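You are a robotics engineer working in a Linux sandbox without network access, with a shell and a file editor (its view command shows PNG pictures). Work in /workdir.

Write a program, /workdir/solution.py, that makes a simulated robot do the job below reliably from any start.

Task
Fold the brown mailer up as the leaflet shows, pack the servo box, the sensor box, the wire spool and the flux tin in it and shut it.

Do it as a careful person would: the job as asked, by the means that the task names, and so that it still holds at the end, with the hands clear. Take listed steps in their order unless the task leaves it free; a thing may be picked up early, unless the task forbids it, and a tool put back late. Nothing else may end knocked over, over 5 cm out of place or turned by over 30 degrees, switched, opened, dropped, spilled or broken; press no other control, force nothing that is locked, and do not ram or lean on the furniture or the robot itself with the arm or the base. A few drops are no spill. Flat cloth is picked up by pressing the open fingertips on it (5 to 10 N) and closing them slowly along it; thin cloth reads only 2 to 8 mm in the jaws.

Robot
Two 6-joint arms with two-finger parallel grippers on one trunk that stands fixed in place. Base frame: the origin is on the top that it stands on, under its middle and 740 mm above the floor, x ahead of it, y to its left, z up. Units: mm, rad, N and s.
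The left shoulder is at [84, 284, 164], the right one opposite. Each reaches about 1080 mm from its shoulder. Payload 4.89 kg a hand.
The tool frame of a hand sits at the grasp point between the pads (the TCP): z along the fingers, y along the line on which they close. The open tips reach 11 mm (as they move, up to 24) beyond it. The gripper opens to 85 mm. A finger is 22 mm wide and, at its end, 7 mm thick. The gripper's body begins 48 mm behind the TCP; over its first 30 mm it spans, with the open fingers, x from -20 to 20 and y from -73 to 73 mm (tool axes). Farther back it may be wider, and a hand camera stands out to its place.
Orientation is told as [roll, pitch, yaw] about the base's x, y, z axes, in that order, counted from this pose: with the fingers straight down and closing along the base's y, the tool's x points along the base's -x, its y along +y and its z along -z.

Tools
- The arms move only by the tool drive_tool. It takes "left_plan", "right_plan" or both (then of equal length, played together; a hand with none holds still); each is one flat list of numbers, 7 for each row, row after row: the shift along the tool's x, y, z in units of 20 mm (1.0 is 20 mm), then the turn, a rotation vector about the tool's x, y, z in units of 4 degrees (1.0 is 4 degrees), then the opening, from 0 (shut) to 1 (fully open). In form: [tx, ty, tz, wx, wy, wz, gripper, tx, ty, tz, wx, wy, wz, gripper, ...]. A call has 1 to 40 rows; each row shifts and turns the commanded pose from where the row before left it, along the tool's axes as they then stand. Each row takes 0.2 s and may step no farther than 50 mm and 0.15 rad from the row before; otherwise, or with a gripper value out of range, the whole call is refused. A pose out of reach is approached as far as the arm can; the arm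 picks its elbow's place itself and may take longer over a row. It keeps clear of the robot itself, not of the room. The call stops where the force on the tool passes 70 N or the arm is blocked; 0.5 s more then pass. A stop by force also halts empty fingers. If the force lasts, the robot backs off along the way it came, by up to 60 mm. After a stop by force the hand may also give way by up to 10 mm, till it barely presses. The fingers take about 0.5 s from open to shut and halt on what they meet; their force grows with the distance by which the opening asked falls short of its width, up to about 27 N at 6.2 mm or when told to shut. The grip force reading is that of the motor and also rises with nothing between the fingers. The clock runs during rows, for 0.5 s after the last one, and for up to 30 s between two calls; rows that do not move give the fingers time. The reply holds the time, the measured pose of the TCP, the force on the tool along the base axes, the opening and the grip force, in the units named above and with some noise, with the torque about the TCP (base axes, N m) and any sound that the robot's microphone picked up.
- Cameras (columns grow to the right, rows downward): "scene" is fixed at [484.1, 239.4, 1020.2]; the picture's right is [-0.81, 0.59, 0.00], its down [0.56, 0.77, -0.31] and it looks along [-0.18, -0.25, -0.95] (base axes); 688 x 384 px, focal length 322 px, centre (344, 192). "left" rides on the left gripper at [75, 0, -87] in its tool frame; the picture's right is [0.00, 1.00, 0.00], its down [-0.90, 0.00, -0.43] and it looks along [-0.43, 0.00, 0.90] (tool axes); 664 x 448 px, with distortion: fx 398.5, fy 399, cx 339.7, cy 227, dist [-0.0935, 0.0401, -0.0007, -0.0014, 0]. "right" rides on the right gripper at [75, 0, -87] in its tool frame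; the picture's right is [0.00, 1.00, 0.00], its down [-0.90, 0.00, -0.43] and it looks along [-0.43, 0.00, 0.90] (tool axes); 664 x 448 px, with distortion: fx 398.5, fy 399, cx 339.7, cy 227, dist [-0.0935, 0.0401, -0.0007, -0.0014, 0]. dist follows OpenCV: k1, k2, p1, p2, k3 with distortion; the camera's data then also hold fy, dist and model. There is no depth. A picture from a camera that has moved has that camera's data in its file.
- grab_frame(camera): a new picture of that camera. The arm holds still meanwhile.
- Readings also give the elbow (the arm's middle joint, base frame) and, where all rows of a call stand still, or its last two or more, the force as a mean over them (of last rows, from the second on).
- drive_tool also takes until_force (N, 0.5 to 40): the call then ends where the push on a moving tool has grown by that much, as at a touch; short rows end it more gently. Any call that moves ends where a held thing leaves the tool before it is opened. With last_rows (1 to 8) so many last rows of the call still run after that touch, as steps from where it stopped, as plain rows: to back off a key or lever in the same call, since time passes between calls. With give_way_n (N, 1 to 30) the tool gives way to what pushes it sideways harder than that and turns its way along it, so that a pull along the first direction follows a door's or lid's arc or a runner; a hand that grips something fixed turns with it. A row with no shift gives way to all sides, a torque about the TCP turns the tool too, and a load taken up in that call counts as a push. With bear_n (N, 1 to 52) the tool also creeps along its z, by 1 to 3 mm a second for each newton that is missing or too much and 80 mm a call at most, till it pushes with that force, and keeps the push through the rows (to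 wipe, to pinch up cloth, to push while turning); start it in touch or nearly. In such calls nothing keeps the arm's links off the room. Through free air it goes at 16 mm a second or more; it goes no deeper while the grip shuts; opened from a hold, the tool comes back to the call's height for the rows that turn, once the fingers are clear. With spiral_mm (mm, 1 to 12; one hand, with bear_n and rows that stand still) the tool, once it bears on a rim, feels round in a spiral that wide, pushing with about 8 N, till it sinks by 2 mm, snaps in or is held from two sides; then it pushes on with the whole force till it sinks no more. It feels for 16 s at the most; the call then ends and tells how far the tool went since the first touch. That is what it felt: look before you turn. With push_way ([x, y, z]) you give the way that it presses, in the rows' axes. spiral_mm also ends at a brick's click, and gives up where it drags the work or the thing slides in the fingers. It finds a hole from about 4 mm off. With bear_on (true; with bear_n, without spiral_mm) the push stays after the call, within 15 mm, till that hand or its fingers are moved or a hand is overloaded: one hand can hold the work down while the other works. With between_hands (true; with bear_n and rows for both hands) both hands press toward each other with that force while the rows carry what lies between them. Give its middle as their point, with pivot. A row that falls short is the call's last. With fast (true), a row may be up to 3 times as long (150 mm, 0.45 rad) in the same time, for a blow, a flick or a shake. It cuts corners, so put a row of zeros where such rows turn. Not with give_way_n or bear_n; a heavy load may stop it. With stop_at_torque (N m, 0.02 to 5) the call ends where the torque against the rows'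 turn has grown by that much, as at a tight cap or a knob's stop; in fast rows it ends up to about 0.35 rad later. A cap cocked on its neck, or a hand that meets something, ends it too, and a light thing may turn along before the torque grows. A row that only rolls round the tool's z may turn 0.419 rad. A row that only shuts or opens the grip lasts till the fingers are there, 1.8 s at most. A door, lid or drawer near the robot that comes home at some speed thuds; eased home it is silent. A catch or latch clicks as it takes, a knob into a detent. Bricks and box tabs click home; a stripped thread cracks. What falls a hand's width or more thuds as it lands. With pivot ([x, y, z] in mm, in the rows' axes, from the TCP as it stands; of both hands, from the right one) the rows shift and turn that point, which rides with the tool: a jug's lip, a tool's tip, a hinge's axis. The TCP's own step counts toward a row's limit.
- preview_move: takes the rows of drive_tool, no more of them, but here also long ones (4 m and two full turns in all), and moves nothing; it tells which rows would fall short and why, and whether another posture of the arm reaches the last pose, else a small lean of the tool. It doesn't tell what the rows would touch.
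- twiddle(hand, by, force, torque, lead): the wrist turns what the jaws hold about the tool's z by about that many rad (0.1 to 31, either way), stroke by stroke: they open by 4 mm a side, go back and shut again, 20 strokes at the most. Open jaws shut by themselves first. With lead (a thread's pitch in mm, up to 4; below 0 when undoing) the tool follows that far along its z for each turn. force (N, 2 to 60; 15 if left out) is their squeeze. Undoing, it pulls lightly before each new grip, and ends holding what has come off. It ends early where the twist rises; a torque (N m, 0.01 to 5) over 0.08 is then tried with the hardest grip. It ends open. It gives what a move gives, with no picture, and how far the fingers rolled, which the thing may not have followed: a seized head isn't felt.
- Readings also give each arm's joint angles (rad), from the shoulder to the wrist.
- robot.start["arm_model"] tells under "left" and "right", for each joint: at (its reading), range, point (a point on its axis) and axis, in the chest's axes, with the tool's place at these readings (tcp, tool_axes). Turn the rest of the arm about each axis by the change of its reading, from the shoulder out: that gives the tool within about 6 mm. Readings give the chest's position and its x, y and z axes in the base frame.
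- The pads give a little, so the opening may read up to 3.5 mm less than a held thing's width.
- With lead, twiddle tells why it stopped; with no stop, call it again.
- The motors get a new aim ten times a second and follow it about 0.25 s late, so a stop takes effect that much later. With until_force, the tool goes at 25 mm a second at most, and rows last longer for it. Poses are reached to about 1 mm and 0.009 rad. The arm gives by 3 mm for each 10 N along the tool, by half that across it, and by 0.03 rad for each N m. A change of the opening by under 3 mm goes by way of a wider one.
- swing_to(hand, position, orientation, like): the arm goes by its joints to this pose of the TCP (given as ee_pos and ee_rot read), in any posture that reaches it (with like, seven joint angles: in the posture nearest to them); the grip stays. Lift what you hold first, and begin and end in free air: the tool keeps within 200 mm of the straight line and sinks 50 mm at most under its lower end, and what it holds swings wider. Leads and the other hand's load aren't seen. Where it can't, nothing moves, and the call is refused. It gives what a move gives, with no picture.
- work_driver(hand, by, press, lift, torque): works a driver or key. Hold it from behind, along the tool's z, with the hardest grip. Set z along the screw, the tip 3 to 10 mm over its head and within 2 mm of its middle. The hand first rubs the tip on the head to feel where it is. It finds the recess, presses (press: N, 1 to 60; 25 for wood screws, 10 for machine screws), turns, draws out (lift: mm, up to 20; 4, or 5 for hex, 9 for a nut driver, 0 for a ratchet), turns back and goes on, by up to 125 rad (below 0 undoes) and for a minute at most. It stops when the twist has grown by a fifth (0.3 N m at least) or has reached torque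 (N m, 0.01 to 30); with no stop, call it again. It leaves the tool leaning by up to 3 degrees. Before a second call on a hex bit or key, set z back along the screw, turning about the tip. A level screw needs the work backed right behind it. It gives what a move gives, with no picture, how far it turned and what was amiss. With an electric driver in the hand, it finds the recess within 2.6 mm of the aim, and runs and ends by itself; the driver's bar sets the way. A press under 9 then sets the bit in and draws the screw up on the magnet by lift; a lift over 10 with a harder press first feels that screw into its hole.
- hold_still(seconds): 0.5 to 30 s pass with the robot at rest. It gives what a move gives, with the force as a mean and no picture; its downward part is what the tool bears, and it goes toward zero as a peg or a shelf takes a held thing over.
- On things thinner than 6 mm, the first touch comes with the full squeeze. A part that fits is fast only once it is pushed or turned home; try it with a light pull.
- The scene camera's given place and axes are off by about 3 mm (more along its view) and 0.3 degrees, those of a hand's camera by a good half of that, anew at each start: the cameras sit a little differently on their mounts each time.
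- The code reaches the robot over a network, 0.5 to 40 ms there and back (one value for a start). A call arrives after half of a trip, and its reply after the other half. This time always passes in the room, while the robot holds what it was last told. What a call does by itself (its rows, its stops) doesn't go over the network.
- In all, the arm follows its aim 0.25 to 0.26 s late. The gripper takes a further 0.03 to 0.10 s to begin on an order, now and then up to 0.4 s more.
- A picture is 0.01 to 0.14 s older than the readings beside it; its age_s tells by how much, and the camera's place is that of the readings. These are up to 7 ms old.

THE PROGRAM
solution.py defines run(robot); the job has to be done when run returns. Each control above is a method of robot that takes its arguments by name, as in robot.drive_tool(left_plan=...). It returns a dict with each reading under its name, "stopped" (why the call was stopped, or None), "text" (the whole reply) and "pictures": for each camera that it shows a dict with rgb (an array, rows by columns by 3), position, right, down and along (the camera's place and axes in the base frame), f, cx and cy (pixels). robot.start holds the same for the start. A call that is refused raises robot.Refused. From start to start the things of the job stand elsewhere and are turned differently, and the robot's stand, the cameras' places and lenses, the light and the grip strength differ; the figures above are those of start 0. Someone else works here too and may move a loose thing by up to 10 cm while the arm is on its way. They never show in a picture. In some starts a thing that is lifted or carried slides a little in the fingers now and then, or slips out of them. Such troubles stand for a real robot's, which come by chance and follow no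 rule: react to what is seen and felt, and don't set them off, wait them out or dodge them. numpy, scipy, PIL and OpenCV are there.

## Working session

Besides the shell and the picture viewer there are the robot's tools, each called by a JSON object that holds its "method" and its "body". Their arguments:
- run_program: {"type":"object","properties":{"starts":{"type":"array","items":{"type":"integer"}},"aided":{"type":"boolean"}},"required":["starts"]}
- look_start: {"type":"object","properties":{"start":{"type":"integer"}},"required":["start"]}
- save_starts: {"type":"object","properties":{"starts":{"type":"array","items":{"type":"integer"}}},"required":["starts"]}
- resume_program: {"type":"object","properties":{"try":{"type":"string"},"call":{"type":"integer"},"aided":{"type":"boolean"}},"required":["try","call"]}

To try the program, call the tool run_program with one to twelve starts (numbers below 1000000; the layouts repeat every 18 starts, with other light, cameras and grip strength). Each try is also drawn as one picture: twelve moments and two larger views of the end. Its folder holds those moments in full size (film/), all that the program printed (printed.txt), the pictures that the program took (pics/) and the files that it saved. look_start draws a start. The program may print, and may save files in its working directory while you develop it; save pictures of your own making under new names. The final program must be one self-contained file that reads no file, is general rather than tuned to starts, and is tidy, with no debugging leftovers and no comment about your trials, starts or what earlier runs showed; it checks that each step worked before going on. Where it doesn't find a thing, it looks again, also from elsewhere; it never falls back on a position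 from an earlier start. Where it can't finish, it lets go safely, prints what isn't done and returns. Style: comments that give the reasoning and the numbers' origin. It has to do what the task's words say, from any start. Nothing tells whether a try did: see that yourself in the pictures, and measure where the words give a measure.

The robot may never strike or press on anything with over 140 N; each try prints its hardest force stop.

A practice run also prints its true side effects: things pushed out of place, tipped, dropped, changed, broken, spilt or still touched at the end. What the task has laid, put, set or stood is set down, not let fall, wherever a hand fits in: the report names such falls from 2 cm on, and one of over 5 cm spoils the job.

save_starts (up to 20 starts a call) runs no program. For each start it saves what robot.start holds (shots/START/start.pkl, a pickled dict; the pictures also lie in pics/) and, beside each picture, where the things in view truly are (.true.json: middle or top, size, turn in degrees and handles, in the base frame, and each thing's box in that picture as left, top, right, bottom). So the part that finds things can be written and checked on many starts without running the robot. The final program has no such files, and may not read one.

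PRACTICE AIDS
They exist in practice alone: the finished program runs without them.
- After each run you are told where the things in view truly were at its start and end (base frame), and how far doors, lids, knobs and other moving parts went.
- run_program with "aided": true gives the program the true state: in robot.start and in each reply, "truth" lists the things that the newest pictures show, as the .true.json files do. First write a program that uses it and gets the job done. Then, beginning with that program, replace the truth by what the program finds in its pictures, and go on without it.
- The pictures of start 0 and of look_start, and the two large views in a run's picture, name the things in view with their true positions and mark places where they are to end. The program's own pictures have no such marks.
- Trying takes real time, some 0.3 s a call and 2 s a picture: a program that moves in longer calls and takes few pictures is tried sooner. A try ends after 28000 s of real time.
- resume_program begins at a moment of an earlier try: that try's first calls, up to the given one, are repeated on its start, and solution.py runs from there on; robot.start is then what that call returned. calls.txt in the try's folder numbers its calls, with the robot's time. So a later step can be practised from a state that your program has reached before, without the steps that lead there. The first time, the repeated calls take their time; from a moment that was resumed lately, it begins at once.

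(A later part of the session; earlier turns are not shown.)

{"method": "run_program", "body": {"starts": [55,44,46,47,50,51,52,38,41,43], "aided": true}}

```text
start 55: the program ran to its end; ended at 313 s after 138 calls; force stops 0; side effects: none; picture: runs/048_start55/film.png
truly, at the start (base frame, mm): brown mailer middle [32.0, -217.0, 2.0], turned -38.0 degrees; servo box middle [443.0, -481.0, 17.0], turned 131.0 degrees; brown mailer inside top [34.0, -214.0, 3.0], turned -38.0 degrees; sensor box middle [297.0, -478.0, 17.0], turned 121.0 degrees; wire spool middle [389.0, -409.0, 17.0], turned 127.0 degrees; flux tin middle [351.0, -550.0, 17.0], turned 147.0 degrees; mailer leaflet middle [367.0, 54.0, 133.0], turned -42.0 degrees; brown mailer tuck flap middle [186.0, -21.0, 2.0], turned to -0.0 degrees (shut 90.0, open 0.0); brown mailer lid middle [136.0, -84.0, 2.0], turned to -0.0 degrees (shut 90.0, open 0.0); brown mailer left lid wing middle [56.0, -19.0, 2.0], turned to 0.0 degrees (shut 90.0, open 0.0); packing board middle [368.0, -481.0, 4.0], turned 127.0 degrees; brown mailer back wall middle [84.0, -150.0, 2.0], turned to -0.0 degrees (shut 90.0, open 0.0)
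truly, at the end (base frame, mm): servo box middle [443.0, -481.0, 17.0], turned 131.0 degrees; sensor box middle [297.0, -478.0, 17.0], turned 121.0 degrees; wire spool middle [389.0, -409.0, 17.0], turned 127.0 degrees; flux tin middle [351.0, -550.0, 17.0], turned 147.0 degrees; brown mailer lid middle [-20.0, -171.0, 2.0], turned to 0.0 degrees (shut 90.0, open 0.0); brown mailer back wall middle [63.0, -158.0, 2.0], turned to -0.0 degrees (shut 90.0, open 0.0); brown mailer right lid wing middle [-36.0, -69.0, 2.0], turned to 0.3 degrees (shut 90.0, open 0.0); brown mailer right back ear middle [47.0, -44.0, 2.0], turned to 0.2 degrees (shut 90.0, open 0.0); brown mailer tuck flap middle [-99.0, -183.0, 2.0], turned to 0.3 degrees (shut 90.0, open 0.0); brown mailer left lid wing middle [-5.0, -273.0, 2.0], turned to 0.3 degrees (shut 90.0, open 0.0); brown mailer left back ear middle [82.0, -271.0, 2.0], turned to 0.1 degrees (shut 90.0, open 0.0); mailer leaflet middle [367.0, 54.0, 133.0], turned -42.0 degrees
truly, parts that move: brown mailer tuck flap turns from 90 (shut) to 0 (open) degrees: -0 at the start, -0 to 0.3 on the way, 0.3 at the end; brown mailer lid turns from 90 (shut) to 0 (open) degrees: -0 at the start, -0 to 0.1 on the way, 0 at the end; brown mailer left lid wing turns from 90 (shut) to 0 (open) degrees: 0 at the start, 0 to 0.3 on the way, 0.3 at the end; brown mailer back wall turns from 90 (shut) to 0 (open) degrees: -0 at the start, -0 to 0.4 on the way, -0 at the end; brown mailer right lid wing turns from 90 (shut) to 0 (open) degrees: 0 at the start, 0 to 0.3 on the way, 0.3 at the end; brown mailer right back ear turns from 90 (shut) to 0 (open) degrees: 0 at the start, 0 to 0.2 on the way, 0.2 at the end; brown mailer right outer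 wall turns from 90 (shut) to 0 (open) degrees: -0 at the start, -0 to 0.1 on the way, 0.1 at the end; brown mailer right wall top turns from 90 (shut) to 0 (open) degrees: 0 at the start, 0 to 0 on the way, 0 at the end

start 44: the program ran to its end; ended at 1389 s after 679 calls; force stops 0; side effects: none; picture: runs/048_start44/film.png
truly, at the start (base frame, mm): brown mailer middle [13.0, -237.0, 2.0], turned 5.0 degrees; servo box middle [397.0, -625.0, 17.0], turned 28.0 degrees; brown mailer inside top [13.0, -233.0, 3.0], turned 5.0 degrees; sensor box middle [433.0, -483.0, 17.0], turned 18.0 degrees; wire spool middle [479.0, -589.0, 17.0], turned 24.0 degrees; flux tin middle [351.0, -520.0, 17.0], turned 44.0 degrees; mailer leaflet middle [367.0, 27.0, 133.0], turned -37.0 degrees; packing board middle [414.0, -552.0, 4.0], turned 24.0 degrees; brown mailer right inner wall middle [199.0, -222.0, 2.0], turned to 0.0 degrees (shut 90.0, open 0.0); brown mailer right wall top middle [167.0, -224.0, 2.0], turned to 0.0 degrees (shut 90.0, open 0.0); brown mailer right back ear middle [121.0, -144.0, 2.0], turned to 0.0 degrees (shut 90.0, open 0.0); brown mailer right lid wing middle [102.0, -59.0, 2.0], turned to 0.0 degrees (shut 90.0, open 0.0); brown mailer right outer wall middle [135.0, -227.0, 2.0], turned to -0.0 degrees (shut 90.0, open 0.0)
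truly, at the end (base frame, mm): brown mailer middle [510.0, -284.0, 2.0], turned -18.0 degrees; packing board middle [414.0, -552.0, 4.0], turned 24.0 degrees; brown mailer front wall middle [493.0, -337.0, 30.0], turned to 89.7 degrees (shut 90.0, open 0.0); brown mailer tuck flap middle [494.0, -334.0, 29.0], turned to 86.1 degrees (shut 90.0, open 0.0); brown mailer left front ear middle [414.0, -286.0, 29.0], turned to 89.5 degrees (shut 90.0, open 0.0); brown mailer left wall top middle [424.0, -256.0, 59.0], turned to 92.3 degrees (shut 90.0, open 0.0); brown mailer lid middle [511.0, -281.0, 57.0], turned to 93.3 degrees (shut 90.0, open 0.0); brown mailer left lid wing middle [434.0, -257.0, 36.0], turned to 95.1 degrees (shut 90.0, open 0.0); brown mailer left inner wall middle [428.0, -257.0, 31.0], turned to 87.0 degrees (shut 90.0, open 0.0); brown mailer left outer wall middle [421.0, -255.0, 31.0], turned to 89.5 degrees (shut 90.0, open 0.0); brown mailer right wall top middle [596.0, -311.0, 59.0], turned to 91.3 degrees (shut 90.0, open 0.0); brown mailer right inner wall middle [592.0, -310.0, 31.0], turned to 88.0 degrees (shut 90.0, open 0.0); brown mailer right outer wall middle [599.0, -312.0, 31.0], turned to 89.5 degrees (shut 90.0, open 0.0); brown mailer back wall middle [527.0, -229.0, 31.0], turned to 89.1 degrees (shut 90.0, open 0.0); mailer leaflet middle [367.0, 27.0, 133.0], turned -37.0 degrees
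truly, parts that move: brown mailer right inner wall turns from 90 (shut) to 0 (open) degrees: 0 at the start, 0 to 106.9 on the way, 88 at the end; brown mailer right wall top turns from 90 (shut) to 0 (open) degrees: 0 at the start, -0.1 to 99.2 on the way, 91.3 at the end; brown mailer right back ear turns from 90 (shut) to 0 (open) degrees: 0 at the start, -22.6 to 151.1 on the way, 89.5 at the end; brown mailer right lid wing turns from 90 (shut) to 0 (open) degrees: 0 at the start, 0 to 158 on the way, 93.2 at the end; brown mailer right outer wall turns from 90 (shut) to 0 (open) degrees: -0 at the start, -0 to 90.5 on the way, 89.5 at the end; brown mailer lid turns from 90 (shut) to 0 (open) degrees: -0 at the start, -53.7 to 93.3 on the way, 93.3 at the end; brown mailer tuck flap turns from 90 (shut) to 0 (open) degrees: -0 at the start, -0 to 116.8 on the way, 86.1 at the end; brown mailer back wall turns from 90 (shut) to 0 (open) degrees: -0 at the start, -0.1 to 144.5 on the way, 89.1 at the end

start 46: the program ran to its end; ended at 1192 s after 591 calls; force stops 0; side effects: none; picture: runs/048_start46/film.png
truly, at the start (base frame, mm): brown mailer middle [21.0, -196.0, 2.0], turned -24.0 degrees; servo box middle [506.0, -485.0, 17.0], turned 91.0 degrees; brown mailer inside top [22.0, -192.0, 3.0], turned -24.0 degrees; sensor box middle [397.0, -389.0, 17.0], turned 81.0 degrees; wire spool middle [512.0, -395.0, 17.0], turned 87.0 degrees; flux tin middle [391.0, -479.0, 17.0], turned 107.0 degrees; mailer leaflet middle [341.0, 66.0, 133.0], turned -41.0 degrees; packing board middle [449.0, -437.0, 4.0], turned 87.0 degrees; brown mailer right lid wing middle [184.0, -81.0, 2.0], turned to 0.0 degrees (shut 90.0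, open 0.0); brown mailer right back ear middle [160.0, -165.0, 2.0], turned to 0.0 degrees (shut 90.0, open 0.0); brown mailer tuck flap middle [121.0, 33.0, 2.0], turned to -0.0 degrees (shut 90.0, open 0.0)
truly, at the end (base frame, mm): brown mailer middle [-257.0, -22.0, 2.0], turned 78.0 degrees; servo box middle [506.0, -485.0, 17.0], turned 91.0 degrees; brown mailer inside top [-261.0, -21.0, 3.0], turned 78.0 degrees; sensor box middle [397.0, -389.0, 17.0], turned 81.0 degrees; flux tin middle [391.0, -479.0, 17.0], turned 107.0 degrees; brown mailer right front ear middle [-206.0, 60.0, 31.0], turned to 88.7 degrees (shut 90.0, open 0.0); brown mailer right lid wing middle [-332.0, 99.0, 105.0], turned to -0.9 degrees (shut 90.0, open 0.0); brown mailer right back ear middle [-275.0, 75.0, 34.0], turned to 87.9 degrees (shut 90.0, open 0.0); brown mailer right outer wall middle [-232.0, 98.0, 2.0], turned to 0.8 degrees (shut 90.0, open 0.0); brown mailer lid middle [-352.0, -2.0, 105.0], turned to -21.5 degrees (shut 90.0, open 0.0); brown mailer front wall middle [-200.0, -34.0, 30.0], turned to 86.2 degrees (shut 90.0, open 0.0); brown mailer right wall top middle [-225.0, 130.0, 2.0], turned to 0.2 degrees (shut 90.0, open 0.0); brown mailer back wall middle [-318.0, -9.0, 30.0], turned to 78.8 degrees (shut 90.0, open 0.0); brown mailer right inner wall middle [-219.0, 161.0, 3.0], turned to 0.1 degrees (shut 90.0, open 0.0); brown mailer tuck flap middle [-384.0, 5.0, 176.0], turned to 26.2 degrees (shut 90.0, open 0.0); brown mailer left inner wall middle [-278.0, -123.0, 63.0], turned to 71.8 degrees (shut 90.0, open 0.0)
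truly, parts that move: brown mailer right lid wing turns from 90 (shut) to 0 (open) degrees: 0 at the start, -1.2 to 0.4 on the way, -0.9 at the end; brown mailer right back ear turns from 90 (shut) to 0 (open) degrees: 0 at the start, -0.9 to 150.3 on the way, 87.9 at the end; brown mailer tuck flap turns from 90 (shut) to 0 (open) degrees: -0 at the start, -0 to 55.7 on the way, 26.2 at the end; brown mailer back wall turns from 90 (shut) to 0 (open) degrees: -0 at the start, -0 to 139.7 on the way, 78.8 at the end; brown mailer lid turns from 90 (shut) to 0 (open) degrees: -0 at the start, -43.2 to 13.7 on the way, -21.5 at the end; brown mailer left back ear turns from 90 (shut) to 0 (open) degrees: 0 at the start, -10.2 to 150 on the way, 87.7 at the end; brown mailer right outer wall turns from 90 (shut) to 0 (open) degrees: -0 at the start, -0 to 7.4 on the way, 0.8 at the end; brown mailer left outer wall turns from 90 (shut) to 0 (open) degrees: -0 at the start, -0 to 90.5 on the way, 50.8 at the end

start 47: the program ran to its end; ended at 1820 s after 894 calls; force stops 4, the hardest at 82 N; side effects: none; picture: runs/048_start47/film.png
truly, at the start (base frame, mm): brown mailer middle [126.0, 80.0, 2.0], turned -87.0 degrees; servo box middle [312.0, -266.0, 17.0], turned 170.0 degrees; brown mailer inside top [130.0, 81.0, 3.0], turned -87.0 degrees; wire spool middle [225.0, -244.0, 17.0], turned 166.0 degrees; flux tin middle [284.0, -377.0, 17.0], turned -174.0 degrees; mailer leaflet middle [528.0, 144.0, 133.0], turned -100.0 degrees; brown mailer tuck flap middle [375.0, 93.0, 2.0], turned to -0.0 degrees (shut 90.0, open 0.0); brown mailer right lid wing middle [301.0, -14.0, 2.0], turned to 0.0 degrees (shut 90.0, open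 0.0); brown mailer lid middle [295.0, 89.0, 2.0], turned to -0.0 degrees (shut 90.0, open 0.0); packing board middle [254.0, -313.0, 4.0], turned 166.0 degrees; brown mailer right back ear middle [216.0, -30.0, 2.0], turned to 0.0 degrees (shut 90.0, open 0.0); brown mailer left lid wing middle [291.0, 192.0, 2.0], turned to 0.0 degrees (shut 90.0, open 0.0); brown mailer back wall middle [211.0, 85.0, 2.0], turned to -0.0 degrees (shut 90.0, open 0.0); brown mailer right outer wall middle [132.0, -42.0, 2.0], turned to -0.0 degrees (shut 90.0, open 0.0); brown mailer right wall top middle [134.0, -74.0, 2.0], turned to 0.0 degrees (shut 90.0, open 0.0)
truly, at the end (base frame, mm): brown mailer middle [542.0, -297.0, 2.0], turned -63.0 degrees; brown mailer lid middle [546.0, -295.0, 62.0], turned to 89.9 degrees (shut 90.0, open 0.0); brown mailer tuck flap middle [496.0, -321.0, 40.0], turned to 88.9 degrees (shut 90.0, open 0.0); brown mailer front wall middle [491.0, -323.0, 30.0], turned to 89.4 degrees (shut 90.0, open 0.0); brown mailer left wall top middle [500.0, -217.0, 60.0], turned to 90.7 degrees (shut 90.0, open 0.0); brown mailer right lid wing middle [592.0, -385.0, 71.0], turned to -23.6 degrees (shut 90.0, open 0.0); brown mailer right wall top middle [583.0, -377.0, 59.0], turned to 95.0 degrees (shut 90.0, open 0.0); brown mailer left lid wing middle [507.0, -224.0, 41.0], turned to 93.6 degrees (shut 90.0, open 0.0); brown mailer right front ear middle [555.0, -391.0, 29.0], turned to 89.5 degrees (shut 90.0, open 0.0); brown mailer left inner wall middle [502.0, -220.0, 31.0], turned to 88.6 degrees (shut 90.0, open 0.0); brown mailer left outer wall middle [499.0, -214.0, 31.0], turned to 89.5 degrees (shut 90.0, open 0.0); brown mailer right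 inner wall middle [582.0, -374.0, 30.0], turned to 84.3 degrees (shut 90.0, open 0.0); brown mailer right outer wall middle [585.0, -380.0, 31.0], turned to 89.5 degrees (shut 90.0, open 0.0); brown mailer back wall middle [593.0, -270.0, 31.0], turned to 87.1 degrees (shut 90.0, open 0.0); brown mailer left back ear middle [530.0, -202.0, 30.0], turned to 89.5 degrees (shut 90.0, open 0.0); packing board middle [254.0, -313.0, 4.0], turned 166.0 degrees
truly, parts that move: brown mailer tuck flap turns from 90 (shut) to 0 (open) degrees: -0 at the start, -0 to 117.7 on the way, 88.9 at the end; brown mailer right lid wing turns from 90 (shut) to 0 (open) degrees: 0 at the start, -26.9 to 0.2 on the way, -23.6 at the end; brown mailer lid turns from 90 (shut) to 0 (open) degrees: -0 at the start, -52 to 92.9 on the way, 89.9 at the end; brown mailer right back ear turns from 90 (shut) to 0 (open) degrees: 0 at the start, -16.8 to 148.6 on the way, 89.5 at the end; brown mailer left lid wing turns from 90 (shut) to 0 (open) degrees: 0 at the start, 0 to 157.8 on the way, 93.6 at the end; brown mailer back wall turns from 90 (shut) to 0 (open) degrees: -0 at the start, -0.1 to 142.3 on the way, 87.1 at the end; brown mailer right outer wall turns from 90 (shut) to 0 (open) degrees: -0 at the start, -0 to 90.3 on the way, 89.5 at the end; brown mailer right wall top turns from 90 (shut) to 0 (open) degrees: 0 at the start, -0.1 to 99.1 on the way, 95 at the end

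start 50: the program ran to its end; ended at 1549 s after 733 calls; force stops 0; side effects: none; picture: runs/048_start50/film.png
truly, at the start (base frame, mm): brown mailer middle [56.0, -205.0, 2.0], turned -65.0 degrees; servo box middle [420.0, -596.0, 17.0], turned 77.0 degrees; brown mailer inside top [60.0, -203.0, 3.0], turned -65.0 degrees; sensor box middle [336.0, -476.0, 17.0], turned 67.0 degrees; wire spool middle [446.0, -510.0, 17.0], turned 73.0 degrees; flux tin middle [310.0, -562.0, 17.0], turned 93.0 degrees; mailer leaflet middle [361.0, 45.0, 133.0], turned -56.0 degrees; brown mailer tuck flap middle [282.0, -99.0, 2.0], turned to -0.0 degrees (shut 90.0, open 0.0); brown mailer right lid wing middle [254.0, -226.0, 2.0], turned to 0.0 degrees (shut 90.0, open 0.0); brown mailer lid middle [210.0, -133.0, 2.0], turned to -0.0 degrees (shut 90.0, open 0.0); brown mailer left lid wing middle [167.0, -39.0, 2.0], turned to 0.0 degrees (shut 90.0, open 0.0); packing board middle [376.0, -535.0, 4.0], turned 73.0 degrees
truly, at the end (base frame, mm): brown mailer middle [220.0, -108.0, 2.0], turned -35.0 degrees; brown mailer left wall top middle [146.0, -57.0, 60.0], turned to 88.7 degrees (shut 90.0, open 0.0); brown mailer right wall top middle [295.0, -159.0, 59.0], turned to 92.6 degrees (shut 90.0, open 0.0); brown mailer lid middle [222.0, -106.0, 57.0], turned to 93.5 degrees (shut 90.0, open 0.0); brown mailer left lid wing middle [156.0, -60.0, 36.0], turned to 94.3 degrees (shut 90.0, open 0.0); brown mailer left inner wall middle [149.0, -59.0, 31.0], turned to 90.6 degrees (shut 90.0, open 0.0); brown mailer left outer wall middle [143.0, -55.0, 31.0], turned to 89.5 degrees (shut 90.0, open 0.0); brown mailer left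 back ear middle [164.0, -30.0, 30.0], turned to 89.5 degrees (shut 90.0, open 0.0); brown mailer right lid wing middle [288.0, -151.0, 36.0], turned to 93.4 degrees (shut 90.0, open 0.0); brown mailer right inner wall middle [292.0, -157.0, 31.0], turned to 86.7 degrees (shut 90.0, open 0.0); brown mailer right outer wall middle [297.0, -161.0, 31.0], turned to 89.5 degrees (shut 90.0, open 0.0); brown mailer front wall middle [189.0, -154.0, 30.0], turned to 90.6 degrees (shut 90.0, open 0.0); brown mailer tuck flap middle [191.0, -151.0, 29.0], turned to 85.9 degrees (shut 90.0, open 0.0); brown mailer back wall middle [253.0, -61.0, 31.0], turned to 88.9 degrees (shut 90.0, open 0.0); mailer leaflet middle [361.0, 45.0, 133.0], turned -56.0 degrees
truly, parts that move: brown mailer tuck flap turns from 90 (shut) to 0 (open) degrees: -0 at the start, -0 to 114.4 on the way, 85.9 at the end; brown mailer right lid wing turns from 90 (shut) to 0 (open) degrees: 0 at the start, 0 to 157.3 on the way, 93.4 at the end; brown mailer lid turns from 90 (shut) to 0 (open) degrees: -0 at the start, -51.4 to 93.6 on the way, 93.5 at the end; brown mailer left lid wing turns from 90 (shut) to 0 (open) degrees: 0 at the start, 0 to 158.8 on the way, 94.3 at the end; brown mailer left back ear turns from 90 (shut) to 0 (open) degrees: 0 at the start, -16.1 to 148.2 on the way, 89.5 at the end; brown mailer left inner wall turns from 90 (shut) to 0 (open) degrees: 0 at the start, 0 to 109.7 on the way, 90.6 at the end; brown mailer left wall top turns from 90 (shut) to 0 (open) degrees: 0 at the start, 0 to 94.5 on the way, 88.7 at the end; brown mailer left outer wall turns from 90 (shut) to 0 (open) degrees: -0 at the start, -0 to 90.3 on the way, 89.5 at the end

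start 51: the program ran to its end; ended at 1258 s after 576 calls; force stops 0; side effects: none; picture: runs/048_start51/film.png
truly, at the start (base frame, mm): brown mailer middle [32.0, -207.0, 2.0], turned -16.0 degrees; servo box middle [476.0, -533.0, 17.0], turned 152.0 degrees; brown mailer inside top [34.0, -203.0, 3.0], turned -16.0 degrees; sensor box middle [339.0, -583.0, 17.0], turned 142.0 degrees; wire spool middle [399.0, -485.0, 17.0], turned 148.0 degrees; flux tin middle [415.0, -631.0, 17.0], turned 168.0 degrees; mailer leaflet middle [352.0, 60.0, 133.0], turned -32.0 degrees; packing board middle [406.0, -560.0, 4.0], turned 148.0 degrees; brown mailer right lid wing middle [178.0, -71.0, 2.0], turned to 0.0 degrees (shut 90.0, open 0.0); brown mailer right back ear middle [166.0, -157.0, 2.0], turned to 0.0 degrees (shut 90.0, open 0.0); brown mailer right inner wall middle [212.0, -258.0, 2.0], turned to 0.0 degrees (shut 90.0, open 0.0)
truly, at the end (base frame, mm): brown mailer middle [144.0, -154.0, 2.0], turned -126.0 degrees; servo box middle [476.0, -533.0, 17.0], turned 152.0 degrees; brown mailer inside top [147.0, -156.0, 3.0], turned -126.0 degrees; sensor box middle [339.0, -583.0, 17.0], turned 142.0 degrees; wire spool middle [399.0, -485.0, 17.0], turned 148.0 degrees; flux tin middle [415.0, -631.0, 17.0], turned 168.0 degrees; brown mailer left wall top middle [196.0, -81.0, 59.0], turned to 91.6 degrees (shut 90.0, open 0.0); brown mailer left front ear middle [171.0, -62.0, 29.0], turned to 89.5 degrees (shut 90.0, open 0.0); brown mailer front wall middle [98.0, -121.0, 30.0], turned to 90.0 degrees (shut 90.0, open 0.0); brown mailer left outer wall middle [198.0, -78.0, 31.0], turned to 89.5 degrees (shut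 90.0, open 0.0); brown mailer left lid wing middle [269.0, -117.0, 111.0], turned to 0.3 degrees (shut 90.0, open 0.0); mailer leaflet middle [352.0, 60.0, 133.0], turned -32.0 degrees; brown mailer tuck flap middle [226.0, -213.0, 186.0], turned to 24.6 degrees (shut 90.0, open 0.0); brown mailer lid middle [209.0, -201.0, 110.0], turned to -21.1 degrees (shut 90.0, open 0.0); brown mailer right wall top middle [91.0, -227.0, 59.0], turned to 92.8 degrees (shut 90.0, open 0.0)
truly, parts that move: brown mailer right lid wing turns from 90 (shut) to 0 (open) degrees: 0 at the start, 0 to 0.3 on the way, 0.2 at the end; brown mailer right back ear turns from 90 (shut) to 0 (open) degrees: 0 at the start, -10.9 to 148.6 on the way, 89.5 at the end; brown mailer right inner wall turns from 90 (shut) to 0 (open) degrees: 0 at the start, 0 to 108.8 on the way, 86.4 at the end; brown mailer tuck flap turns from 90 (shut) to 0 (open) degrees: -0 at the start, -0 to 55.4 on the way, 24.6 at the end; brown mailer lid turns from 90 (shut) to 0 (open) degrees: -0 at the start, -43.6 to 13.7 on the way, -21.1 at the end; brown mailer back wall turns from 90 (shut) to 0 (open) degrees: -0 at the start, -0.1 to 140 on the way, 88 at the end; brown mailer right wall top turns from 90 (shut) to 0 (open) degrees: 0 at the start, 0 to 99.2 on the way, 92.8 at the end; brown mailer right outer wall turns from 90 (shut) to 0 (open) degrees: -0 at the start, -0 to 90.3 on the way, 89.5 at the end

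start 52: the program ran to its end; ended at 1629 s after 820 calls; force stops 0; side effects: none; picture: runs/048_start52/film.png
truly, at the start (base frame, mm): brown mailer middle [149.0, -39.0, 2.0], turned -96.0 degrees; servo box middle [196.0, -413.0, 17.0], turned -25.0 degrees; brown mailer inside top [153.0, -40.0, 3.0], turned -96.0 degrees; sensor box middle [330.0, -356.0, 17.0], turned -35.0 degrees; wire spool middle [275.0, -456.0, 17.0], turned -29.0 degrees; flux tin middle [252.0, -312.0, 17.0], turned -9.0 degrees; packing board middle [264.0, -382.0, 4.0], turned -29.0 degrees; brown mailer tuck flap middle [397.0, -67.0, 2.0], turned to -0.0 degrees (shut 90.0, open 0.0); mailer leaflet middle [527.0, 122.0, 133.0], turned -86.0 degrees; brown mailer lid middle [317.0, -58.0, 2.0], turned to -0.0 degrees (shut 90.0, open 0.0); brown mailer left lid wing middle [330.0, 44.0, 2.0], turned to 0.0 degrees (shut 90.0, open 0.0); brown mailer right lid wing middle [307.0, -161.0, 2.0], turned to 0.0 degrees (shut 90.0, open 0.0); brown mailer back wall middle [234.0, -49.0, 2.0], turned to -0.0 degrees (shut 90.0, open 0.0); brown mailer left back ear middle [245.0, 65.0, 2.0], turned to 0.0 degrees (shut 90.0, open 0.0); brown mailer right back ear middle [220.0, -163.0, 2.0], turned to 0.0 degrees (shut 90.0, open 0.0); brown mailer left outer wall middle [163.0, 82.0, 2.0], turned to -0.0 degrees (shut 90.0, open 0.0)
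truly, at the end (base frame, mm): brown mailer right wall top middle [232.0, -54.0, 59.0], turned to 91.7 degrees (shut 90.0, open 0.0); brown mailer right lid wing middle [233.0, -44.0, 36.0], turned to 92.7 degrees (shut 90.0, open 0.0); brown mailer right outer wall middle [233.0, -57.0, 31.0], turned to 89.5 degrees (shut 90.0, open 0.0); brown mailer right inner wall middle [231.0, -50.0, 31.0], turned to 87.6 degrees (shut 90.0, open 0.0); brown mailer lid middle [214.0, 35.0, 57.0], turned to 93.9 degrees (shut 90.0, open 0.0); brown mailer left wall top middle [191.0, 122.0, 59.0], turned to 92.4 degrees (shut 90.0, open 0.0); brown mailer back wall middle [267.0, 47.0, 31.0], turned to 88.5 degrees (shut 90.0, open 0.0); brown mailer front wall middle [156.0, 21.0, 30.0], turned to 89.6 degrees (shut 90.0, open 0.0); brown mailer tuck flap middle [160.0, 22.0, 29.0], turned to 85.3 degrees (shut 90.0, open 0.0); brown mailer left lid wing middle [196.0, 113.0, 36.0], turned to 93.7 degrees (shut 90.0, open 0.0); brown mailer left inner wall middle [192.0, 118.0, 31.0], turned to 86.9 degrees (shut 90.0, open 0.0); brown mailer left outer wall middle [190.0, 125.0, 31.0], turned to 89.5 degrees (shut 90.0, open 0.0); brown mailer left front ear middle [160.0, 115.0, 29.0], turned to 89.5 degrees (shut 90.0, open 0.0); mailer leaflet middle [534.0, 118.0, 133.0], turned -84.0 degrees; packing board middle [264.0, -382.0, 4.0], turned -29.0 degrees
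truly, parts that move: brown mailer tuck flap turns from 90 (shut) to 0 (open) degrees: -0 at the start, -0 to 113.6 on the way, 85.3 at the end; brown mailer lid turns from 90 (shut) to 0 (open) degrees: -0 at the start, -50.1 to 94 on the way, 93.9 at the end; brown mailer left lid wing turns from 90 (shut) to 0 (open) degrees: 0 at the start, 0 to 157.4 on the way, 93.7 at the end; brown mailer right lid wing turns from 90 (shut) to 0 (open) degrees: 0 at the start, 0 to 156.4 on the way, 92.7 at the end; brown mailer back wall turns from 90 (shut) to 0 (open) degrees: -0 at the start, -0.1 to 141 on the way, 88.5 at the end; brown mailer left back ear turns from 90 (shut) to 0 (open) degrees: 0 at the start, -12.9 to 151.7 on the way, 89.5 at the end; brown mailer right back ear turns from 90 (shut) to 0 (open) degrees: 0 at the start, -12.9 to 148.8 on the way, 90.1 at the end; brown mailer left outer wall turns from 90 (shut) to 0 (open) degrees: -0 at the start, -0.1 to 90.3 on the way, 89.5 at the end

start 38: the program ran to its end; ended at 1273 s after 582 calls; force stops 0; side effects: none; picture: runs/048_start38/film.png
truly, at the start (base frame, mm): brown mailer middle [323.0, -148.0, 2.0], turned 96.0 degrees; servo box middle [182.0, 310.0, 17.0], turned -95.0 degrees; brown mailer inside top [319.0, -149.0, 3.0], turned 96.0 degrees; sensor box middle [282.0, 203.0, 17.0], turned -105.0 degrees; wire spool middle [168.0, 221.0, 17.0], turned -99.0 degrees; flux tin middle [296.0, 292.0, 17.0], turned -79.0 degrees; brown mailer right front ear middle [395.0, -26.0, 2.0], turned to -0.0 degrees (shut 90.0, open 0.0); brown mailer front wall middle [408.0, -140.0, 2.0], turned to -0.0 degrees (shut 90.0, open 0.0); brown mailer right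 outer wall middle [311.0, -26.0, 2.0], turned to -0.0 degrees (shut 90.0, open 0.0); brown mailer right wall top middle [308.0, 6.0, 2.0], turned to 0.0 degrees (shut 90.0, open 0.0); brown mailer right inner wall middle [305.0, 38.0, 2.0], turned to 0.0 degrees (shut 90.0, open 0.0); brown mailer left front ear middle [418.0, -254.0, 2.0], turned to -0.0 degrees (shut 90.0, open 0.0); brown mailer right back ear middle [228.0, -42.0, 2.0], turned to 0.0 degrees (shut 90.0, open 0.0); packing board middle [234.0, 256.0, 4.0], turned -99.0 degrees; brown mailer back wall middle [238.0, -157.0, 2.0], turned to -0.0 degrees (shut 90.0, open 0.0); brown mailer left outer wall middle [335.0, -270.0, 2.0], turned to -0.0 degrees (shut 90.0, open 0.0)
truly, at the end (base frame, mm): brown mailer lid middle [315.0, -66.0, 57.0], turned to 91.7 degrees (shut 90.0, open 0.0); brown mailer left wall top middle [404.0, -76.0, 59.0], turned to 91.2 degrees (shut 90.0, open 0.0); brown mailer right wall top middle [225.0, -53.0, 59.0], turned to 92.1 degrees (shut 90.0, open 0.0); brown mailer front wall middle [322.0, -8.0, 30.0], turned to 89.7 degrees (shut 90.0, open 0.0); brown mailer tuck flap middle [321.0, -12.0, 29.0], turned to 87.8 degrees (shut 90.0, open 0.0); brown mailer left lid wing middle [395.0, -76.0, 36.0], turned to 93.7 degrees (shut 90.0, open 0.0); brown mailer back wall middle [308.0, -120.0, 31.0], turned to 90.7 degrees (shut 90.0, open 0.0); brown mailer right lid wing middle [235.0, -56.0, 36.0], turned to 93.8 degrees (shut 90.0, open 0.0); brown mailer left inner wall middle [401.0, -75.0, 31.0], turned to 88.1 degrees (shut 90.0, open 0.0); brown mailer right inner wall middle [229.0, -54.0, 31.0], turned to 87.2 degrees (shut 90.0, open 0.0); brown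 mailer left outer wall middle [408.0, -76.0, 31.0], turned to 89.5 degrees (shut 90.0, open 0.0); brown mailer right outer wall middle [222.0, -53.0, 31.0], turned to 89.5 degrees (shut 90.0, open 0.0); mailer leaflet middle [-176.0, -100.0, 133.0], turned 89.0 degrees; packing board middle [234.0, 256.0, 4.0], turned -99.0 degrees
truly, parts that move: brown mailer right front ear turns from 90 (shut) to 0 (open) degrees: -0 at the start, -27.9 to 146.3 on the way, 89.5 at the end; brown mailer front wall turns from 90 (shut) to 0 (open) degrees: -0 at the start, -0 to 146.8 on the way, 89.7 at the end; brown mailer right outer wall turns from 90 (shut) to 0 (open) degrees: -0 at the start, -0 to 90.4 on the way, 89.5 at the end; brown mailer right wall top turns from 90 (shut) to 0 (open) degrees: 0 at the start, 0 to 99.2 on the way, 92.1 at the end; brown mailer right inner wall turns from 90 (shut) to 0 (open) degrees: 0 at the start, 0 to 108.5 on the way, 87.2 at the end; brown mailer left front ear turns from 90 (shut) to 0 (open) degrees: -0 at the start, -27.9 to 151.2 on the way, 89.5 at the end; brown mailer right back ear turns from 90 (shut) to 0 (open) degrees: 0 at the start, -20.3 to 150.1 on the way, 89.5 at the end; brown mailer back wall turns from 90 (shut) to 0 (open) degrees: -0 at the start, -0.1 to 143.6 on the way, 90.7 at the end

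start 41: the program ran to its end; ended at 1318 s after 620 calls; force stops 0; side effects: none; picture: runs/048_start41/film.png
truly, at the start (base frame, mm): brown mailer middle [302.0, -85.0, 2.0], turned 62.0 degrees; servo box middle [219.0, 314.0, 17.0], turned -6.0 degrees; brown mailer inside top [298.0, -83.0, 3.0], turned 62.0 degrees; sensor box middle [327.0, 413.0, 17.0], turned -16.0 degrees; wire spool middle [307.0, 299.0, 17.0], turned -10.0 degrees; flux tin middle [238.0, 428.0, 17.0], turned 10.0 degrees; packing board middle [273.0, 366.0, 4.0], turned -10.0 degrees; brown mailer right inner wall middle [390.0, 79.0, 2.0], turned to 0.0 degrees (shut 90.0, open 0.0); brown mailer right wall top middle [375.0, 51.0, 2.0], turned to 0.0 degrees (shut 90.0, open 0.0); brown mailer right front ear middle [430.0, -24.0, 2.0], turned to -0.0 degrees (shut 90.0, open 0.0); brown mailer right outer wall middle [360.0, 23.0, 2.0], turned to -0.0 degrees (shut 90.0, open 0.0); brown mailer right back ear middle [282.0, 56.0, 2.0], turned to 0.0 degrees (shut 90.0, open 0.0); brown mailer front wall middle [377.0, -126.0, 2.0], turned to 0.0 degrees (shut 90.0, open 0.0); brown mailer right lid wing middle [201.0, 86.0, 2.0], turned to 0.0 degrees (shut 90.0, open 0.0); brown mailer back wall middle [226.0, -45.0, 2.0], turned to -0.0 degrees (shut 90.0, open 0.0); brown mailer lid middle [153.0, -5.0, 2.0], turned to -0.0 degrees (shut 90.0, open 0.0)
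truly, at the end (base frame, mm): brown mailer middle [314.0, -85.0, 2.0], turned -28.0 degrees; servo box middle [304.0, -104.0, 12.0], turned -28.0 degrees; brown mailer inside top [316.0, -81.0, 3.0], turned -28.0 degrees; sensor box middle [323.0, -64.0, 12.0], turned -29.0 degrees; wire spool middle [266.0, -62.0, 12.0], turned 32.0 degrees; flux tin middle [359.0, -114.0, 12.0], turned -146.0 degrees; brown mailer tuck flap middle [358.0, -4.0, 183.0], turned to 48.5 degrees (shut 90.0, open 0.0); brown mailer left lid wing middle [273.0, 7.0, 119.0], turned to 94.8 degrees (shut 90.0, open 0.0); brown mailer right lid wing middle [414.0, -69.0, 119.0], turned to 95.1 degrees (shut 90.0, open 0.0); brown mailer lid middle [352.0, -14.0, 110.0], turned to -22.0 degrees (shut 90.0, open 0.0); brown mailer left wall top middle [234.0, -42.0, 59.0], turned to 92.8 degrees (shut 90.0, open 0.0); brown mailer right wall top middle [393.0, -128.0, 60.0], turned to 89.8 degrees (shut 90.0, open 0.0); brown mailer left outer wall middle [232.0, -41.0, 31.0], turned to 89.5 degrees (shut 90.0, open 0.0); brown mailer left inner wall middle [238.0, -44.0, 31.0], turned to 86.5 degrees (shut 90.0, open 0.0); brown mailer left front ear middle [219.0, -70.0, 30.0], turned to 89.5 degrees (shut 90.0, open 0.0); brown mailer right back ear middle [409.0, -99.0, 30.0], turned to 89.5 degrees (shut 90.0, open 0.0)
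truly, parts that move: brown mailer right inner wall turns from 90 (shut) to 0 (open) degrees: 0 at the start, 0 to 109.9 on the way, 89.5 at the end; brown mailer right wall top turns from 90 (shut) to 0 (open) degrees: 0 at the start, -0.1 to 99.2 on the way, 89.8 at the end; brown mailer right front ear turns from 90 (shut) to 0 (open) degrees: -0 at the start, -33 to 150.8 on the way, 89.5 at the end; brown mailer right outer wall turns from 90 (shut) to 0 (open) degrees: -0 at the start, -0 to 90.4 on the way, 89.5 at the end; brown mailer right back ear turns from 90 (shut) to 0 (open) degrees: 0 at the start, -13.4 to 148.4 on the way, 89.5 at the end; brown mailer front wall turns from 90 (shut) to 0 (open) degrees: 0 at the start, 0 to 148.1 on the way, 88.9 at the end; brown mailer right lid wing turns from 90 (shut) to 0 (open) degrees: 0 at the start, 0 to 159.9 on the way, 95.1 at the end; brown mailer back wall turns from 90 (shut) to 0 (open) degrees: -0 at the start, -0.1 to 141.2 on the way, 88 at the end

start 43: the program ran to its end; ended at 1305 s after 637 calls; force stops 0; side effects: none; picture: runs/048_start43/film.png
truly, at the start (base frame, mm): brown mailer middle [212.0, -92.0, 2.0], turned 62.0 degrees; servo box middle [186.0, 205.0, 17.0], turned 103.0 degrees; brown mailer inside top [209.0, -90.0, 3.0], turned 62.0 degrees; sensor box middle [59.0, 276.0, 17.0], turned 93.0 degrees; wire spool middle [172.0, 294.0, 17.0], turned 99.0 degrees; flux tin middle [73.0, 187.0, 17.0], turned 119.0 degrees; brown mailer right inner wall middle [298.0, 74.0, 2.0], turned to 0.0 degrees (shut 90.0, open 0.0); brown mailer right front ear middle [340.0, -29.0, 2.0], turned to -0.0 degrees (shut 90.0, open 0.0); brown mailer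 right wall top middle [284.0, 46.0, 2.0], turned to 0.0 degrees (shut 90.0, open 0.0); brown mailer right outer wall middle [269.0, 17.0, 2.0], turned to -0.0 degrees (shut 90.0, open 0.0); brown mailer right back ear middle [191.0, 49.0, 2.0], turned to 0.0 degrees (shut 90.0, open 0.0); brown mailer front wall middle [288.0, -131.0, 2.0], turned to 0.0 degrees (shut 90.0, open 0.0); packing board middle [120.0, 240.0, 4.0], turned 99.0 degrees
truly, at the end (base frame, mm): brown mailer middle [164.0, -126.0, 2.0], turned 27.0 degrees; brown mailer right wall top middle [245.0, -86.0, 59.0], turned to 92.0 degrees (shut 90.0, open 0.0); brown mailer lid middle [164.0, -126.0, 57.0], turned to 91.5 degrees (shut 90.0, open 0.0); brown mailer right lid wing middle [236.0, -90.0, 36.0], turned to 93.2 degrees (shut 90.0, open 0.0); brown mailer right inner wall middle [241.0, -88.0, 31.0], turned to 87.3 degrees (shut 90.0, open 0.0); brown mailer right outer wall middle [248.0, -84.0, 31.0], turned to 89.5 degrees (shut 90.0, open 0.0); brown mailer back wall middle [139.0, -76.0, 31.0], turned to 90.9 degrees (shut 90.0, open 0.0); brown mailer front wall middle [189.0, -177.0, 30.0], turned to 89.4 degrees (shut 90.0, open 0.0); brown mailer tuck flap middle [188.0, -174.0, 29.0], turned to 88.1 degrees (shut 90.0, open 0.0); brown mailer left wall top middle [83.0, -167.0, 59.0], turned to 92.2 degrees (shut 90.0, open 0.0); brown mailer left lid wing middle [91.0, -162.0, 36.0], turned to 93.2 degrees (shut 90.0, open 0.0); brown mailer left inner wall middle [87.0, -165.0, 31.0], turned to 87.1 degrees (shut 90.0, open 0.0); brown mailer left outer wall middle [80.0, -168.0, 31.0], turned to 89.5 degrees (shut 90.0, open 0.0); packing board middle [120.0, 240.0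, 4.0], turned 99.0 degrees
truly, parts that move: brown mailer right inner wall turns from 90 (shut) to 0 (open) degrees: 0 at the start, 0 to 109.9 on the way, 87.3 at the end; brown mailer right front ear turns from 90 (shut) to 0 (open) degrees: -0 at the start, -32.5 to 149.5 on the way, 89.5 at the end; brown mailer right wall top turns from 90 (shut) to 0 (open) degrees: 0 at the start, 0 to 99.1 on the way, 92 at the end; brown mailer right outer wall turns from 90 (shut) to 0 (open) degrees: -0 at the start, -0 to 90.4 on the way, 89.5 at the end; brown mailer right back ear turns from 90 (shut) to 0 (open) degrees: 0 at the start, -14.5 to 147.9 on the way, 89.5 at the end; brown mailer front wall turns from 90 (shut) to 0 (open) degrees: 0 at the start, 0 to 148 on the way, 89.4 at the end; brown mailer right lid wing turns from 90 (shut) to 0 (open) degrees: 0 at the start, 0 to 157 on the way, 93.2 at the end; brown mailer back wall turns from 90 (shut) to 0 (open) degrees: -0 at the start, -0 to 141.8 on the way, 90.9 at the end
```

```bash
cd /workdir/runs; for s in 55 44 46 47 50 51 52 38 41 43; do echo "=== $s"; grep "BAD\|\] (\|FAILED\|CRASH\|END\|Not \|FINAL\|might_be\|PREVIEW\|is folded" 048_start$s/log.txt | cut -c1-220; done
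```

```text
=== 55
[90 t197] (the hands find no way to start the tuck flap)
[97 t215] (the hands find no way to start the tuck flap)
[103 t233] (the mailer does not look as it did)
[108 t251] (the right arm has no free way)
[120 t278] (the right arm has no free way)
[134 t305] Not finished: the right arm has no free way.
[134 t305] Not packed: servo box, sensor box, wire spool, flux tin
[138 t313] END cpu 63 real 717 9405 2
=== 44
[169 t352] (the right hand met more than 32 N)
[232 t476]     look err [-0.8 -0.6 -0.1] back=42(-11) lid=1(+17) tuck=31(-6) BAD
[237 t483]     glance m0.85 s0.00 moved [-0.3 -0.6 -0. ] err [-1.5 -0.9 -0.1] back=42(-10) lid=1(+17) tuck=31(-6) BAD
[245 t492]     glance m0.89 s0.03 moved [-1.3  2.1  0.6] err [-0.8 -4.2  0.6] back=42(-6) tuck=31(-6) BAD
[330 t714]     look err [-2.4 -0.5 -0.6] back=78(-3) fe-=87(+5) be-=82(+16) BAD
[339 t733]     glance m0.94 s0.00 moved [-0.8  3.4  0.1] err [-1.7 -1.8 -0.5] fe-=87(+5) be-=82(+16) BAD
[345 t745]     glance m0.86 s0.00 moved [-0.8  0.3 -0.2] err [-1.6 -1.1  0.3] fe-=87(+5) be-=82(+16) BAD
[356 t770]     look err [-0.6 -1.3 -0.2] o+=48(+1) fe-=87(+5) be-=82(+16) BAD
[362 t781]     glance m1.00 s0.00 moved [-1.2  0.7  0.2] err [ 0.2 -2.4 -0.1] fe-=87(+5) be-=82(+16) BAD
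[373 t800]     glance m0.94 s0.00 moved [ 0.9  0.8 -0.2] err [-1.2 -0.1 -0.4] tuck=26(+8) fe-=87(+5) be-=82(+16) BAD
[411 t867]     look err [ 0.9  3.8 -0.6] back=88(+1) tuck=26(+8) o+=90(+0) t+=93(-3) i+=90(+0) fe-=87(+5) be-=82(+15) BAD
[413 t876]     glance m1.00 s0.01 moved [-1.5 -1.5  0. ] err [ 2.5  2.4 -0.6] tuck=26(+8) fe-=87(+5) be-=82(+15) BAD
[431 t915]     look err [-0.3  1.4  0.6] tuck=26(+7) be-=84(+13) o-=48(+0) BAD
[663 t1366]     might_be [False False False] calls 2
[674 t1385]     might_be [False False False] calls 2
[678 t1389]     might_be [False False] calls 2
[679 t1389] FINAL front=89 back=89 lid=93 tuck=86 fe+=89 be+=89 w+=93 o+=89 t+=91 i+=88 fe-=89 be-=89 w-=95 o-=89 t-=92 i-=87
[679 t1389] The mailer is folded, packed and shut.
[679 t1389] END cpu 95 real 3393 9455 2
=== 46
[25 t80] (the mailer does not look as it did)
[65 t151] (the mailer does not look as it did)
[132 t287] (the mailer does not look as it did)
[158 t341] (the mailer does not look as it did)
[194 t438] (the right arm fell short)
[331 t754]     glance m0.23 s0.13 moved [0. 0. 0.] err [ 14.1  -2.2 -13.8] back=59(+11) BAD
[331 t754] (the mailer does not look as it did)
[337 t772]     glance m1.00 s0.01 moved [ 1.2  2.1 -0.2] err [ 0.6 -2.7 -0.4] back=59(+11) BAD
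[591 t1192] Not finished: 5 tries to roll the left side in failed.
[591 t1192] Not packed: servo box, sensor box, wire spool, flux tin
[591 t1192] END cpu 100 real 2946 9444 2
=== 47
[122 t296] (the mailer does not look as it did)
[141 t327] (the left arm was stopped: stopped in row 2 (right hand): the force on the tool passed its limit at 70 N (the readings are from after the stop); the commanded pose is now the measured one)
[187 t404] (the left arm was stopped: stopped in row 3 (right hand): the force on the tool passed its limit at 70 N (the readings are from after the stop); the commanded pose is now the measured one)
[250 t522] (the mailer does not look as it did)
[451 t972] (the right arm was stopped: stopped in row 6 (right hand): the force on the tool passed its limit at 70 N (the readings are from after the stop); the commanded pose is now the measured one)
[455 t980] (the right arm was stopped: stopped in row 4 (right hand): the force on the tool passed its limit at 82 N (the readings are from after the stop); the commanded pose is now the measured one)
[539 t1146]   brought out [ 195.9 -353.8  159.9] [ 302.6 -256.6  223.8] ('left', (-90, 30, 50), 70)
[577 t1208] (the flux tin is not in the fingers)
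[586 t1226] (the flux tin is gone)
[629 t1303] (the right hand met more than 8 N)
[638 t1318]     look err [-2.2  0.3  0.2] w+=0(+117) BAD
[654 t1367]     glance m0.87 s0.03 moved [1.9 2.3 0.3] err [ 1.  -3.2  0.5] w+=0(+117) BAD
[660 t1375]     glance m1.00 s0.00 moved [-0.6  0.1 -0.1] err [ 0.3 -3.2  0.4] w+=0(+117) BAD
[668 t1400]     look err [ 0.1 -0.9  0.5] w+=0(+117) w-=94(-1) BAD
[674 t1410]     glance m0.82 s0.01 moved [ 2.9 -2.8 -0.1] err [ 3.2 -2.6  0.4] w+=0(+117) BAD
[685 t1427]     glance m0.91 s0.04 moved [ 1.4  3.  -0.2] err [ 0.1 -1.8 -0.7] w+=0(+117) BAD
[740 t1530]     might_be [ True  True  True] calls 6
[743 t1534]     look err [-1.4 -2.5  0.1] lid=54(+4) tuck=60(+1) w+=-9(+126) BAD
[745 t1538]     glance m0.82 s0.00 moved [ 0.5 -0.7 -0.1] err [-0.6 -2.4 -0. ] w+=-9(+126) BAD
[755 t1552]     glance m0.98 s0.00 moved [ 0.3 -0.1  0. ] err [-1.2 -1.7  0. ] w+=-9(+126) BAD
[778 t1596]     might_be [ True  True False] calls 6
[781 t1600]     look err [-1.8 -1.5 -0.1] lid=90(-45) tuck=89(-14) w+=-24(+141) BAD
[783 t1608]     glance m0.93 s0.03 moved [ 0.4 -0.5  0. ] err [-1.2 -1.3 -0.1] lid=90(-45) tuck=89(-14) w+=-24(+141) BAD
[792 t1622]     glance m0.63 s0.11 moved [ 0.  -2.3 -0. ] err [-1.  -1.5 -0.2] lid=89(-47) tuck=90(-14) w+=-23(+140) BAD
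[814 t1671]     might_be [False  True False] calls 6
[817 t1675]     look err [-2.2 -1.   0.4] lid=90(-45) tuck=89(-11) w+=-24(+140) BAD
[819 t1678]     glance m0.82 s0.07 moved [ 0.4 -0.6 -0. ] err [-1.5 -1.   0.4] lid=90(-45) tuck=89(-11) w+=-24(+140) BAD
[828 t1692]     glance m0.95 s0.06 moved [-0.8 -0.1 -0.1] err [-1.7 -1.8  0.3] lid=90(-46) tuck=89(-10) w+=-23(+140) BAD
[851 t1737]     might_be [ True  True False] calls 6
[854 t1741]     look err [-1.9 -1.2  0.4] lid=90(-33) tuck=89(-8) w+=-24(+140) BAD
[856 t1748]     glance m0.91 s0.04 moved [ 0.4 -0.8  0. ] err [-1.  -1.3  0.4] lid=90(-33) tuck=89(-8) w+=-24(+140) BAD
[866 t1763]     glance m0.94 s0.02 moved [ 0.5  0.4 -0.2] err [-2.  -0.2  0.2] lid=90(-33) tuck=89(-9) w+=-23(+140) BAD
[888 t1811]     might_be [ True  True False] calls 6
[892 t1817]     look err [-2.3  1.9  0.9] lid=90(-66) tuck=89(+21) w+=-24(+140) BAD
[892 t1817] Not finished: 5 tries to tuck the lid in failed.
[892 t1817] Not packed: nothing
[894 t1820] END cpu 124 real 4234 9464 2
=== 50
[56 t143] (the mailer does not look as it did)
[169 t375] (the hands find no way to start the tuck flap)
[270 t590]     look err [0.1 1.  0.3] back=80(+7) lid=-24(-12) tuck=21(+8) be+=-6(+0) be-=-4(-5) BAD
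[274 t598]     glance m0.95 s0.00 moved [ 0.   0.6 -0. ] err [-0.1  0.5  0.3] back=79(+7) lid=-24(-12) tuck=21(+8) be-=-4(-5) BAD
[346 t788] (the right arm fell short)
[686 t1466]     might_be [ True  True  True] calls 6
[717 t1527]     might_be [False False False] calls 2
[727 t1544]     might_be [False False False] calls 2
[731 t1548]     might_be [False False] calls 2
[733 t1549] FINAL front=90 back=88 lid=93 tuck=85 fe+=89 be+=89 w+=93 o+=89 t+=92 i+=86 fe-=89 be-=89 w-=94 o-=89 t-=88 i-=90
[733 t1549] The mailer is folded, packed and shut.
[733 t1549] END cpu 135 real 3885 9385 2
=== 51
[252 t524] (the mailer does not look as it did)
[551 t1192] (the right arm fell short)
[563 t1224]     look err [ -51.4 -267.6  -11.6]  BAD
[567 t1250]     glance m0.05 s0.83 moved [0. 0. 0.] err [ -51.4 -267.6  -11.6]  BAD
[567 t1250] (the mailer does not look as it did)
[576 t1258]     LOOK FAILED the mailer cannot be made out
[576 t1258] Not finished: the mailer cannot be made out.
[576 t1258] Not packed: servo box, sensor box, wire spool, flux tin
[576 t1258] END cpu 125 real 3108 9427 2
=== 52
[307 t686] (the mailer does not look as it did)
[424 t899] (something is in the way of the servo box)
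[435 t915] (no hand gets at the servo box)
[466 t967] (something is in the way of the servo box)
[481 t992] (the right arm fell short)
[489 t1002] (no hand gets at the servo box)
[507 t1031] (no hand gets at the servo box)
[521 t1056] (the right arm fell short)
[532 t1075] (no hand gets at the servo box)
[555 t1116] (the right arm fell short)
[582 t1158] (the sensor box is gone)
[589 t1174] (the sensor box is gone)
[609 t1215] (the sensor box is gone)
[618 t1230] (the sensor box is gone)
[656 t1298]   brought out [ 273.6 -456.1    0. ] [ 248.6 -427.4   -8.9] ('left', (40, 15, 38), 58)
[805 t1602]     might_be [False False False] calls 2
[815 t1619]     might_be [False False False] calls 2
[819 t1629]     might_be [False False] calls 2
[820 t1629] FINAL front=89 back=88 lid=93 tuck=85 fe+=89 be+=90 w+=92 o+=89 t+=91 i+=87 fe-=89 be-=89 w-=93 o-=89 t-=92 i-=86
[820 t1629] The mailer is folded, packed and shut.
[820 t1629] END cpu 144 real 3931 9394 2
=== 38
[128 t283]     look err [0.5 0.2 0.3] back=43(-11) lid=1(+16) tuck=28(-5) BAD
[133 t289]     glance m1.00 s0.00 moved [ 0.7  0.4 -0.1] err [ 1.5 -0.6  0.3] back=43(-9) lid=1(+16) tuck=28(-5) BAD
[141 t299] (the mailer does not look as it did)
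[145 t308]     look err [ 0.3 -0.6  0.2] back=42(-9) lid=1(+16) tuck=28(-5) BAD
[147 t311]     glance m0.97 s0.00 moved [0.1 0.2 0.1] err [ 0.1 -0.8  0.2] back=42(-8) lid=1(+16) tuck=28(-5) BAD
[155 t325]     glance m1.00 s0.00 moved [ 0.1 -0.1 -0.1] err [ 1.  -1.   0.2] back=42(-8) lid=1(+14) tuck=28(-5) BAD
[363 t827]   brought out [182.8 309.9  84.3] [225.6 247.6  92.4] ('right', (180, 30, np.float64(36.0)), np.float64(56.0))
[472 t1039] (the left arm fell short)
[535 t1178]     might_be [ True  True  True] calls 6
[566 t1250]     might_be [False False False] calls 2
[577 t1268]     might_be [False False False] calls 2
[581 t1273]     might_be [False False] calls 2
[582 t1273] FINAL front=89 back=90 lid=91 tuck=87 fe+=89 be+=89 w+=93 o+=89 t+=92 i+=87 fe-=89 be-=89 w-=93 o-=89 t-=91 i-=88
[582 t1273] The mailer is folded, packed and shut.
[582 t1273] END cpu 79 real 3210 9438 2
=== 41
[54 t130] (the mailer does not look as it did)
[92 t214] (the mailer does not look as it did)
[404 t880]   brought out [324.5 409.2 -18. ] [293.5 383.9 -23.7] ('right', (-90, 15, 50), 70)
[427 t915] (the right arm was stopped: stopped in row 3 (right hand): the held thing left the tool; the commanded pose is now the measured one)
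[437 t939] (the wire spool is not in the fingers)
[465 t1009] (the right arm was stopped: stopped in row 3 (right hand): the held thing left the tool; the commanded pose is now the measured one)
[498 t1071] (the right arm was stopped: stopped in row 11 (right hand): the held thing left the tool; the commanded pose is now the measured one)
[554 t1189] (the right arm fell short)
[567 t1213] (the right arm fell short)
[606 t1294] (the left arm was stopped: stopped in row 21 (right hand): the arm was blocked (hand on the other arm); the commanded pose is now the measured one)
[619 t1317] (the left arm fell short)
[620 t1318]     LOOK FAILED the right arm fell short
[620 t1318] Not finished: the right arm fell short.
[620 t1318] Not packed: nothing
[620 t1318] END cpu 88 real 3313 9401 2
=== 43
[47 t107] (the mailer does not look as it did)
[88 t189] (the mailer does not look as it did)
[396 t842]   brought out [ 59.  276.   92.1] [156.8 211.  140.7] ('left', (0, -45, np.float64(34.0)), np.float64(54.0))
[431 t908]   brought out [172.8 294.4   0. ] [142.7 224.    1. ] ('right', (260, 15, 38), 58)
[587 t1219]     might_be [ True  True  True] calls 6
[620 t1282]     might_be [False False False] calls 2
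[631 t1299]     might_be [False False False] calls 2
[635 t1303]     might_be [False False] calls 2
[637 t1305] FINAL front=89 back=90 lid=91 tuck=88 fe+=89 be+=89 w+=93 o+=89 t+=92 i+=87 fe-=89 be-=89 w-=93 o-=89 t-=92 i-=87
[637 t1305] The mailer is folded, packed and shut.
[637 t1305] END cpu 77 real 3257 9418 2
```

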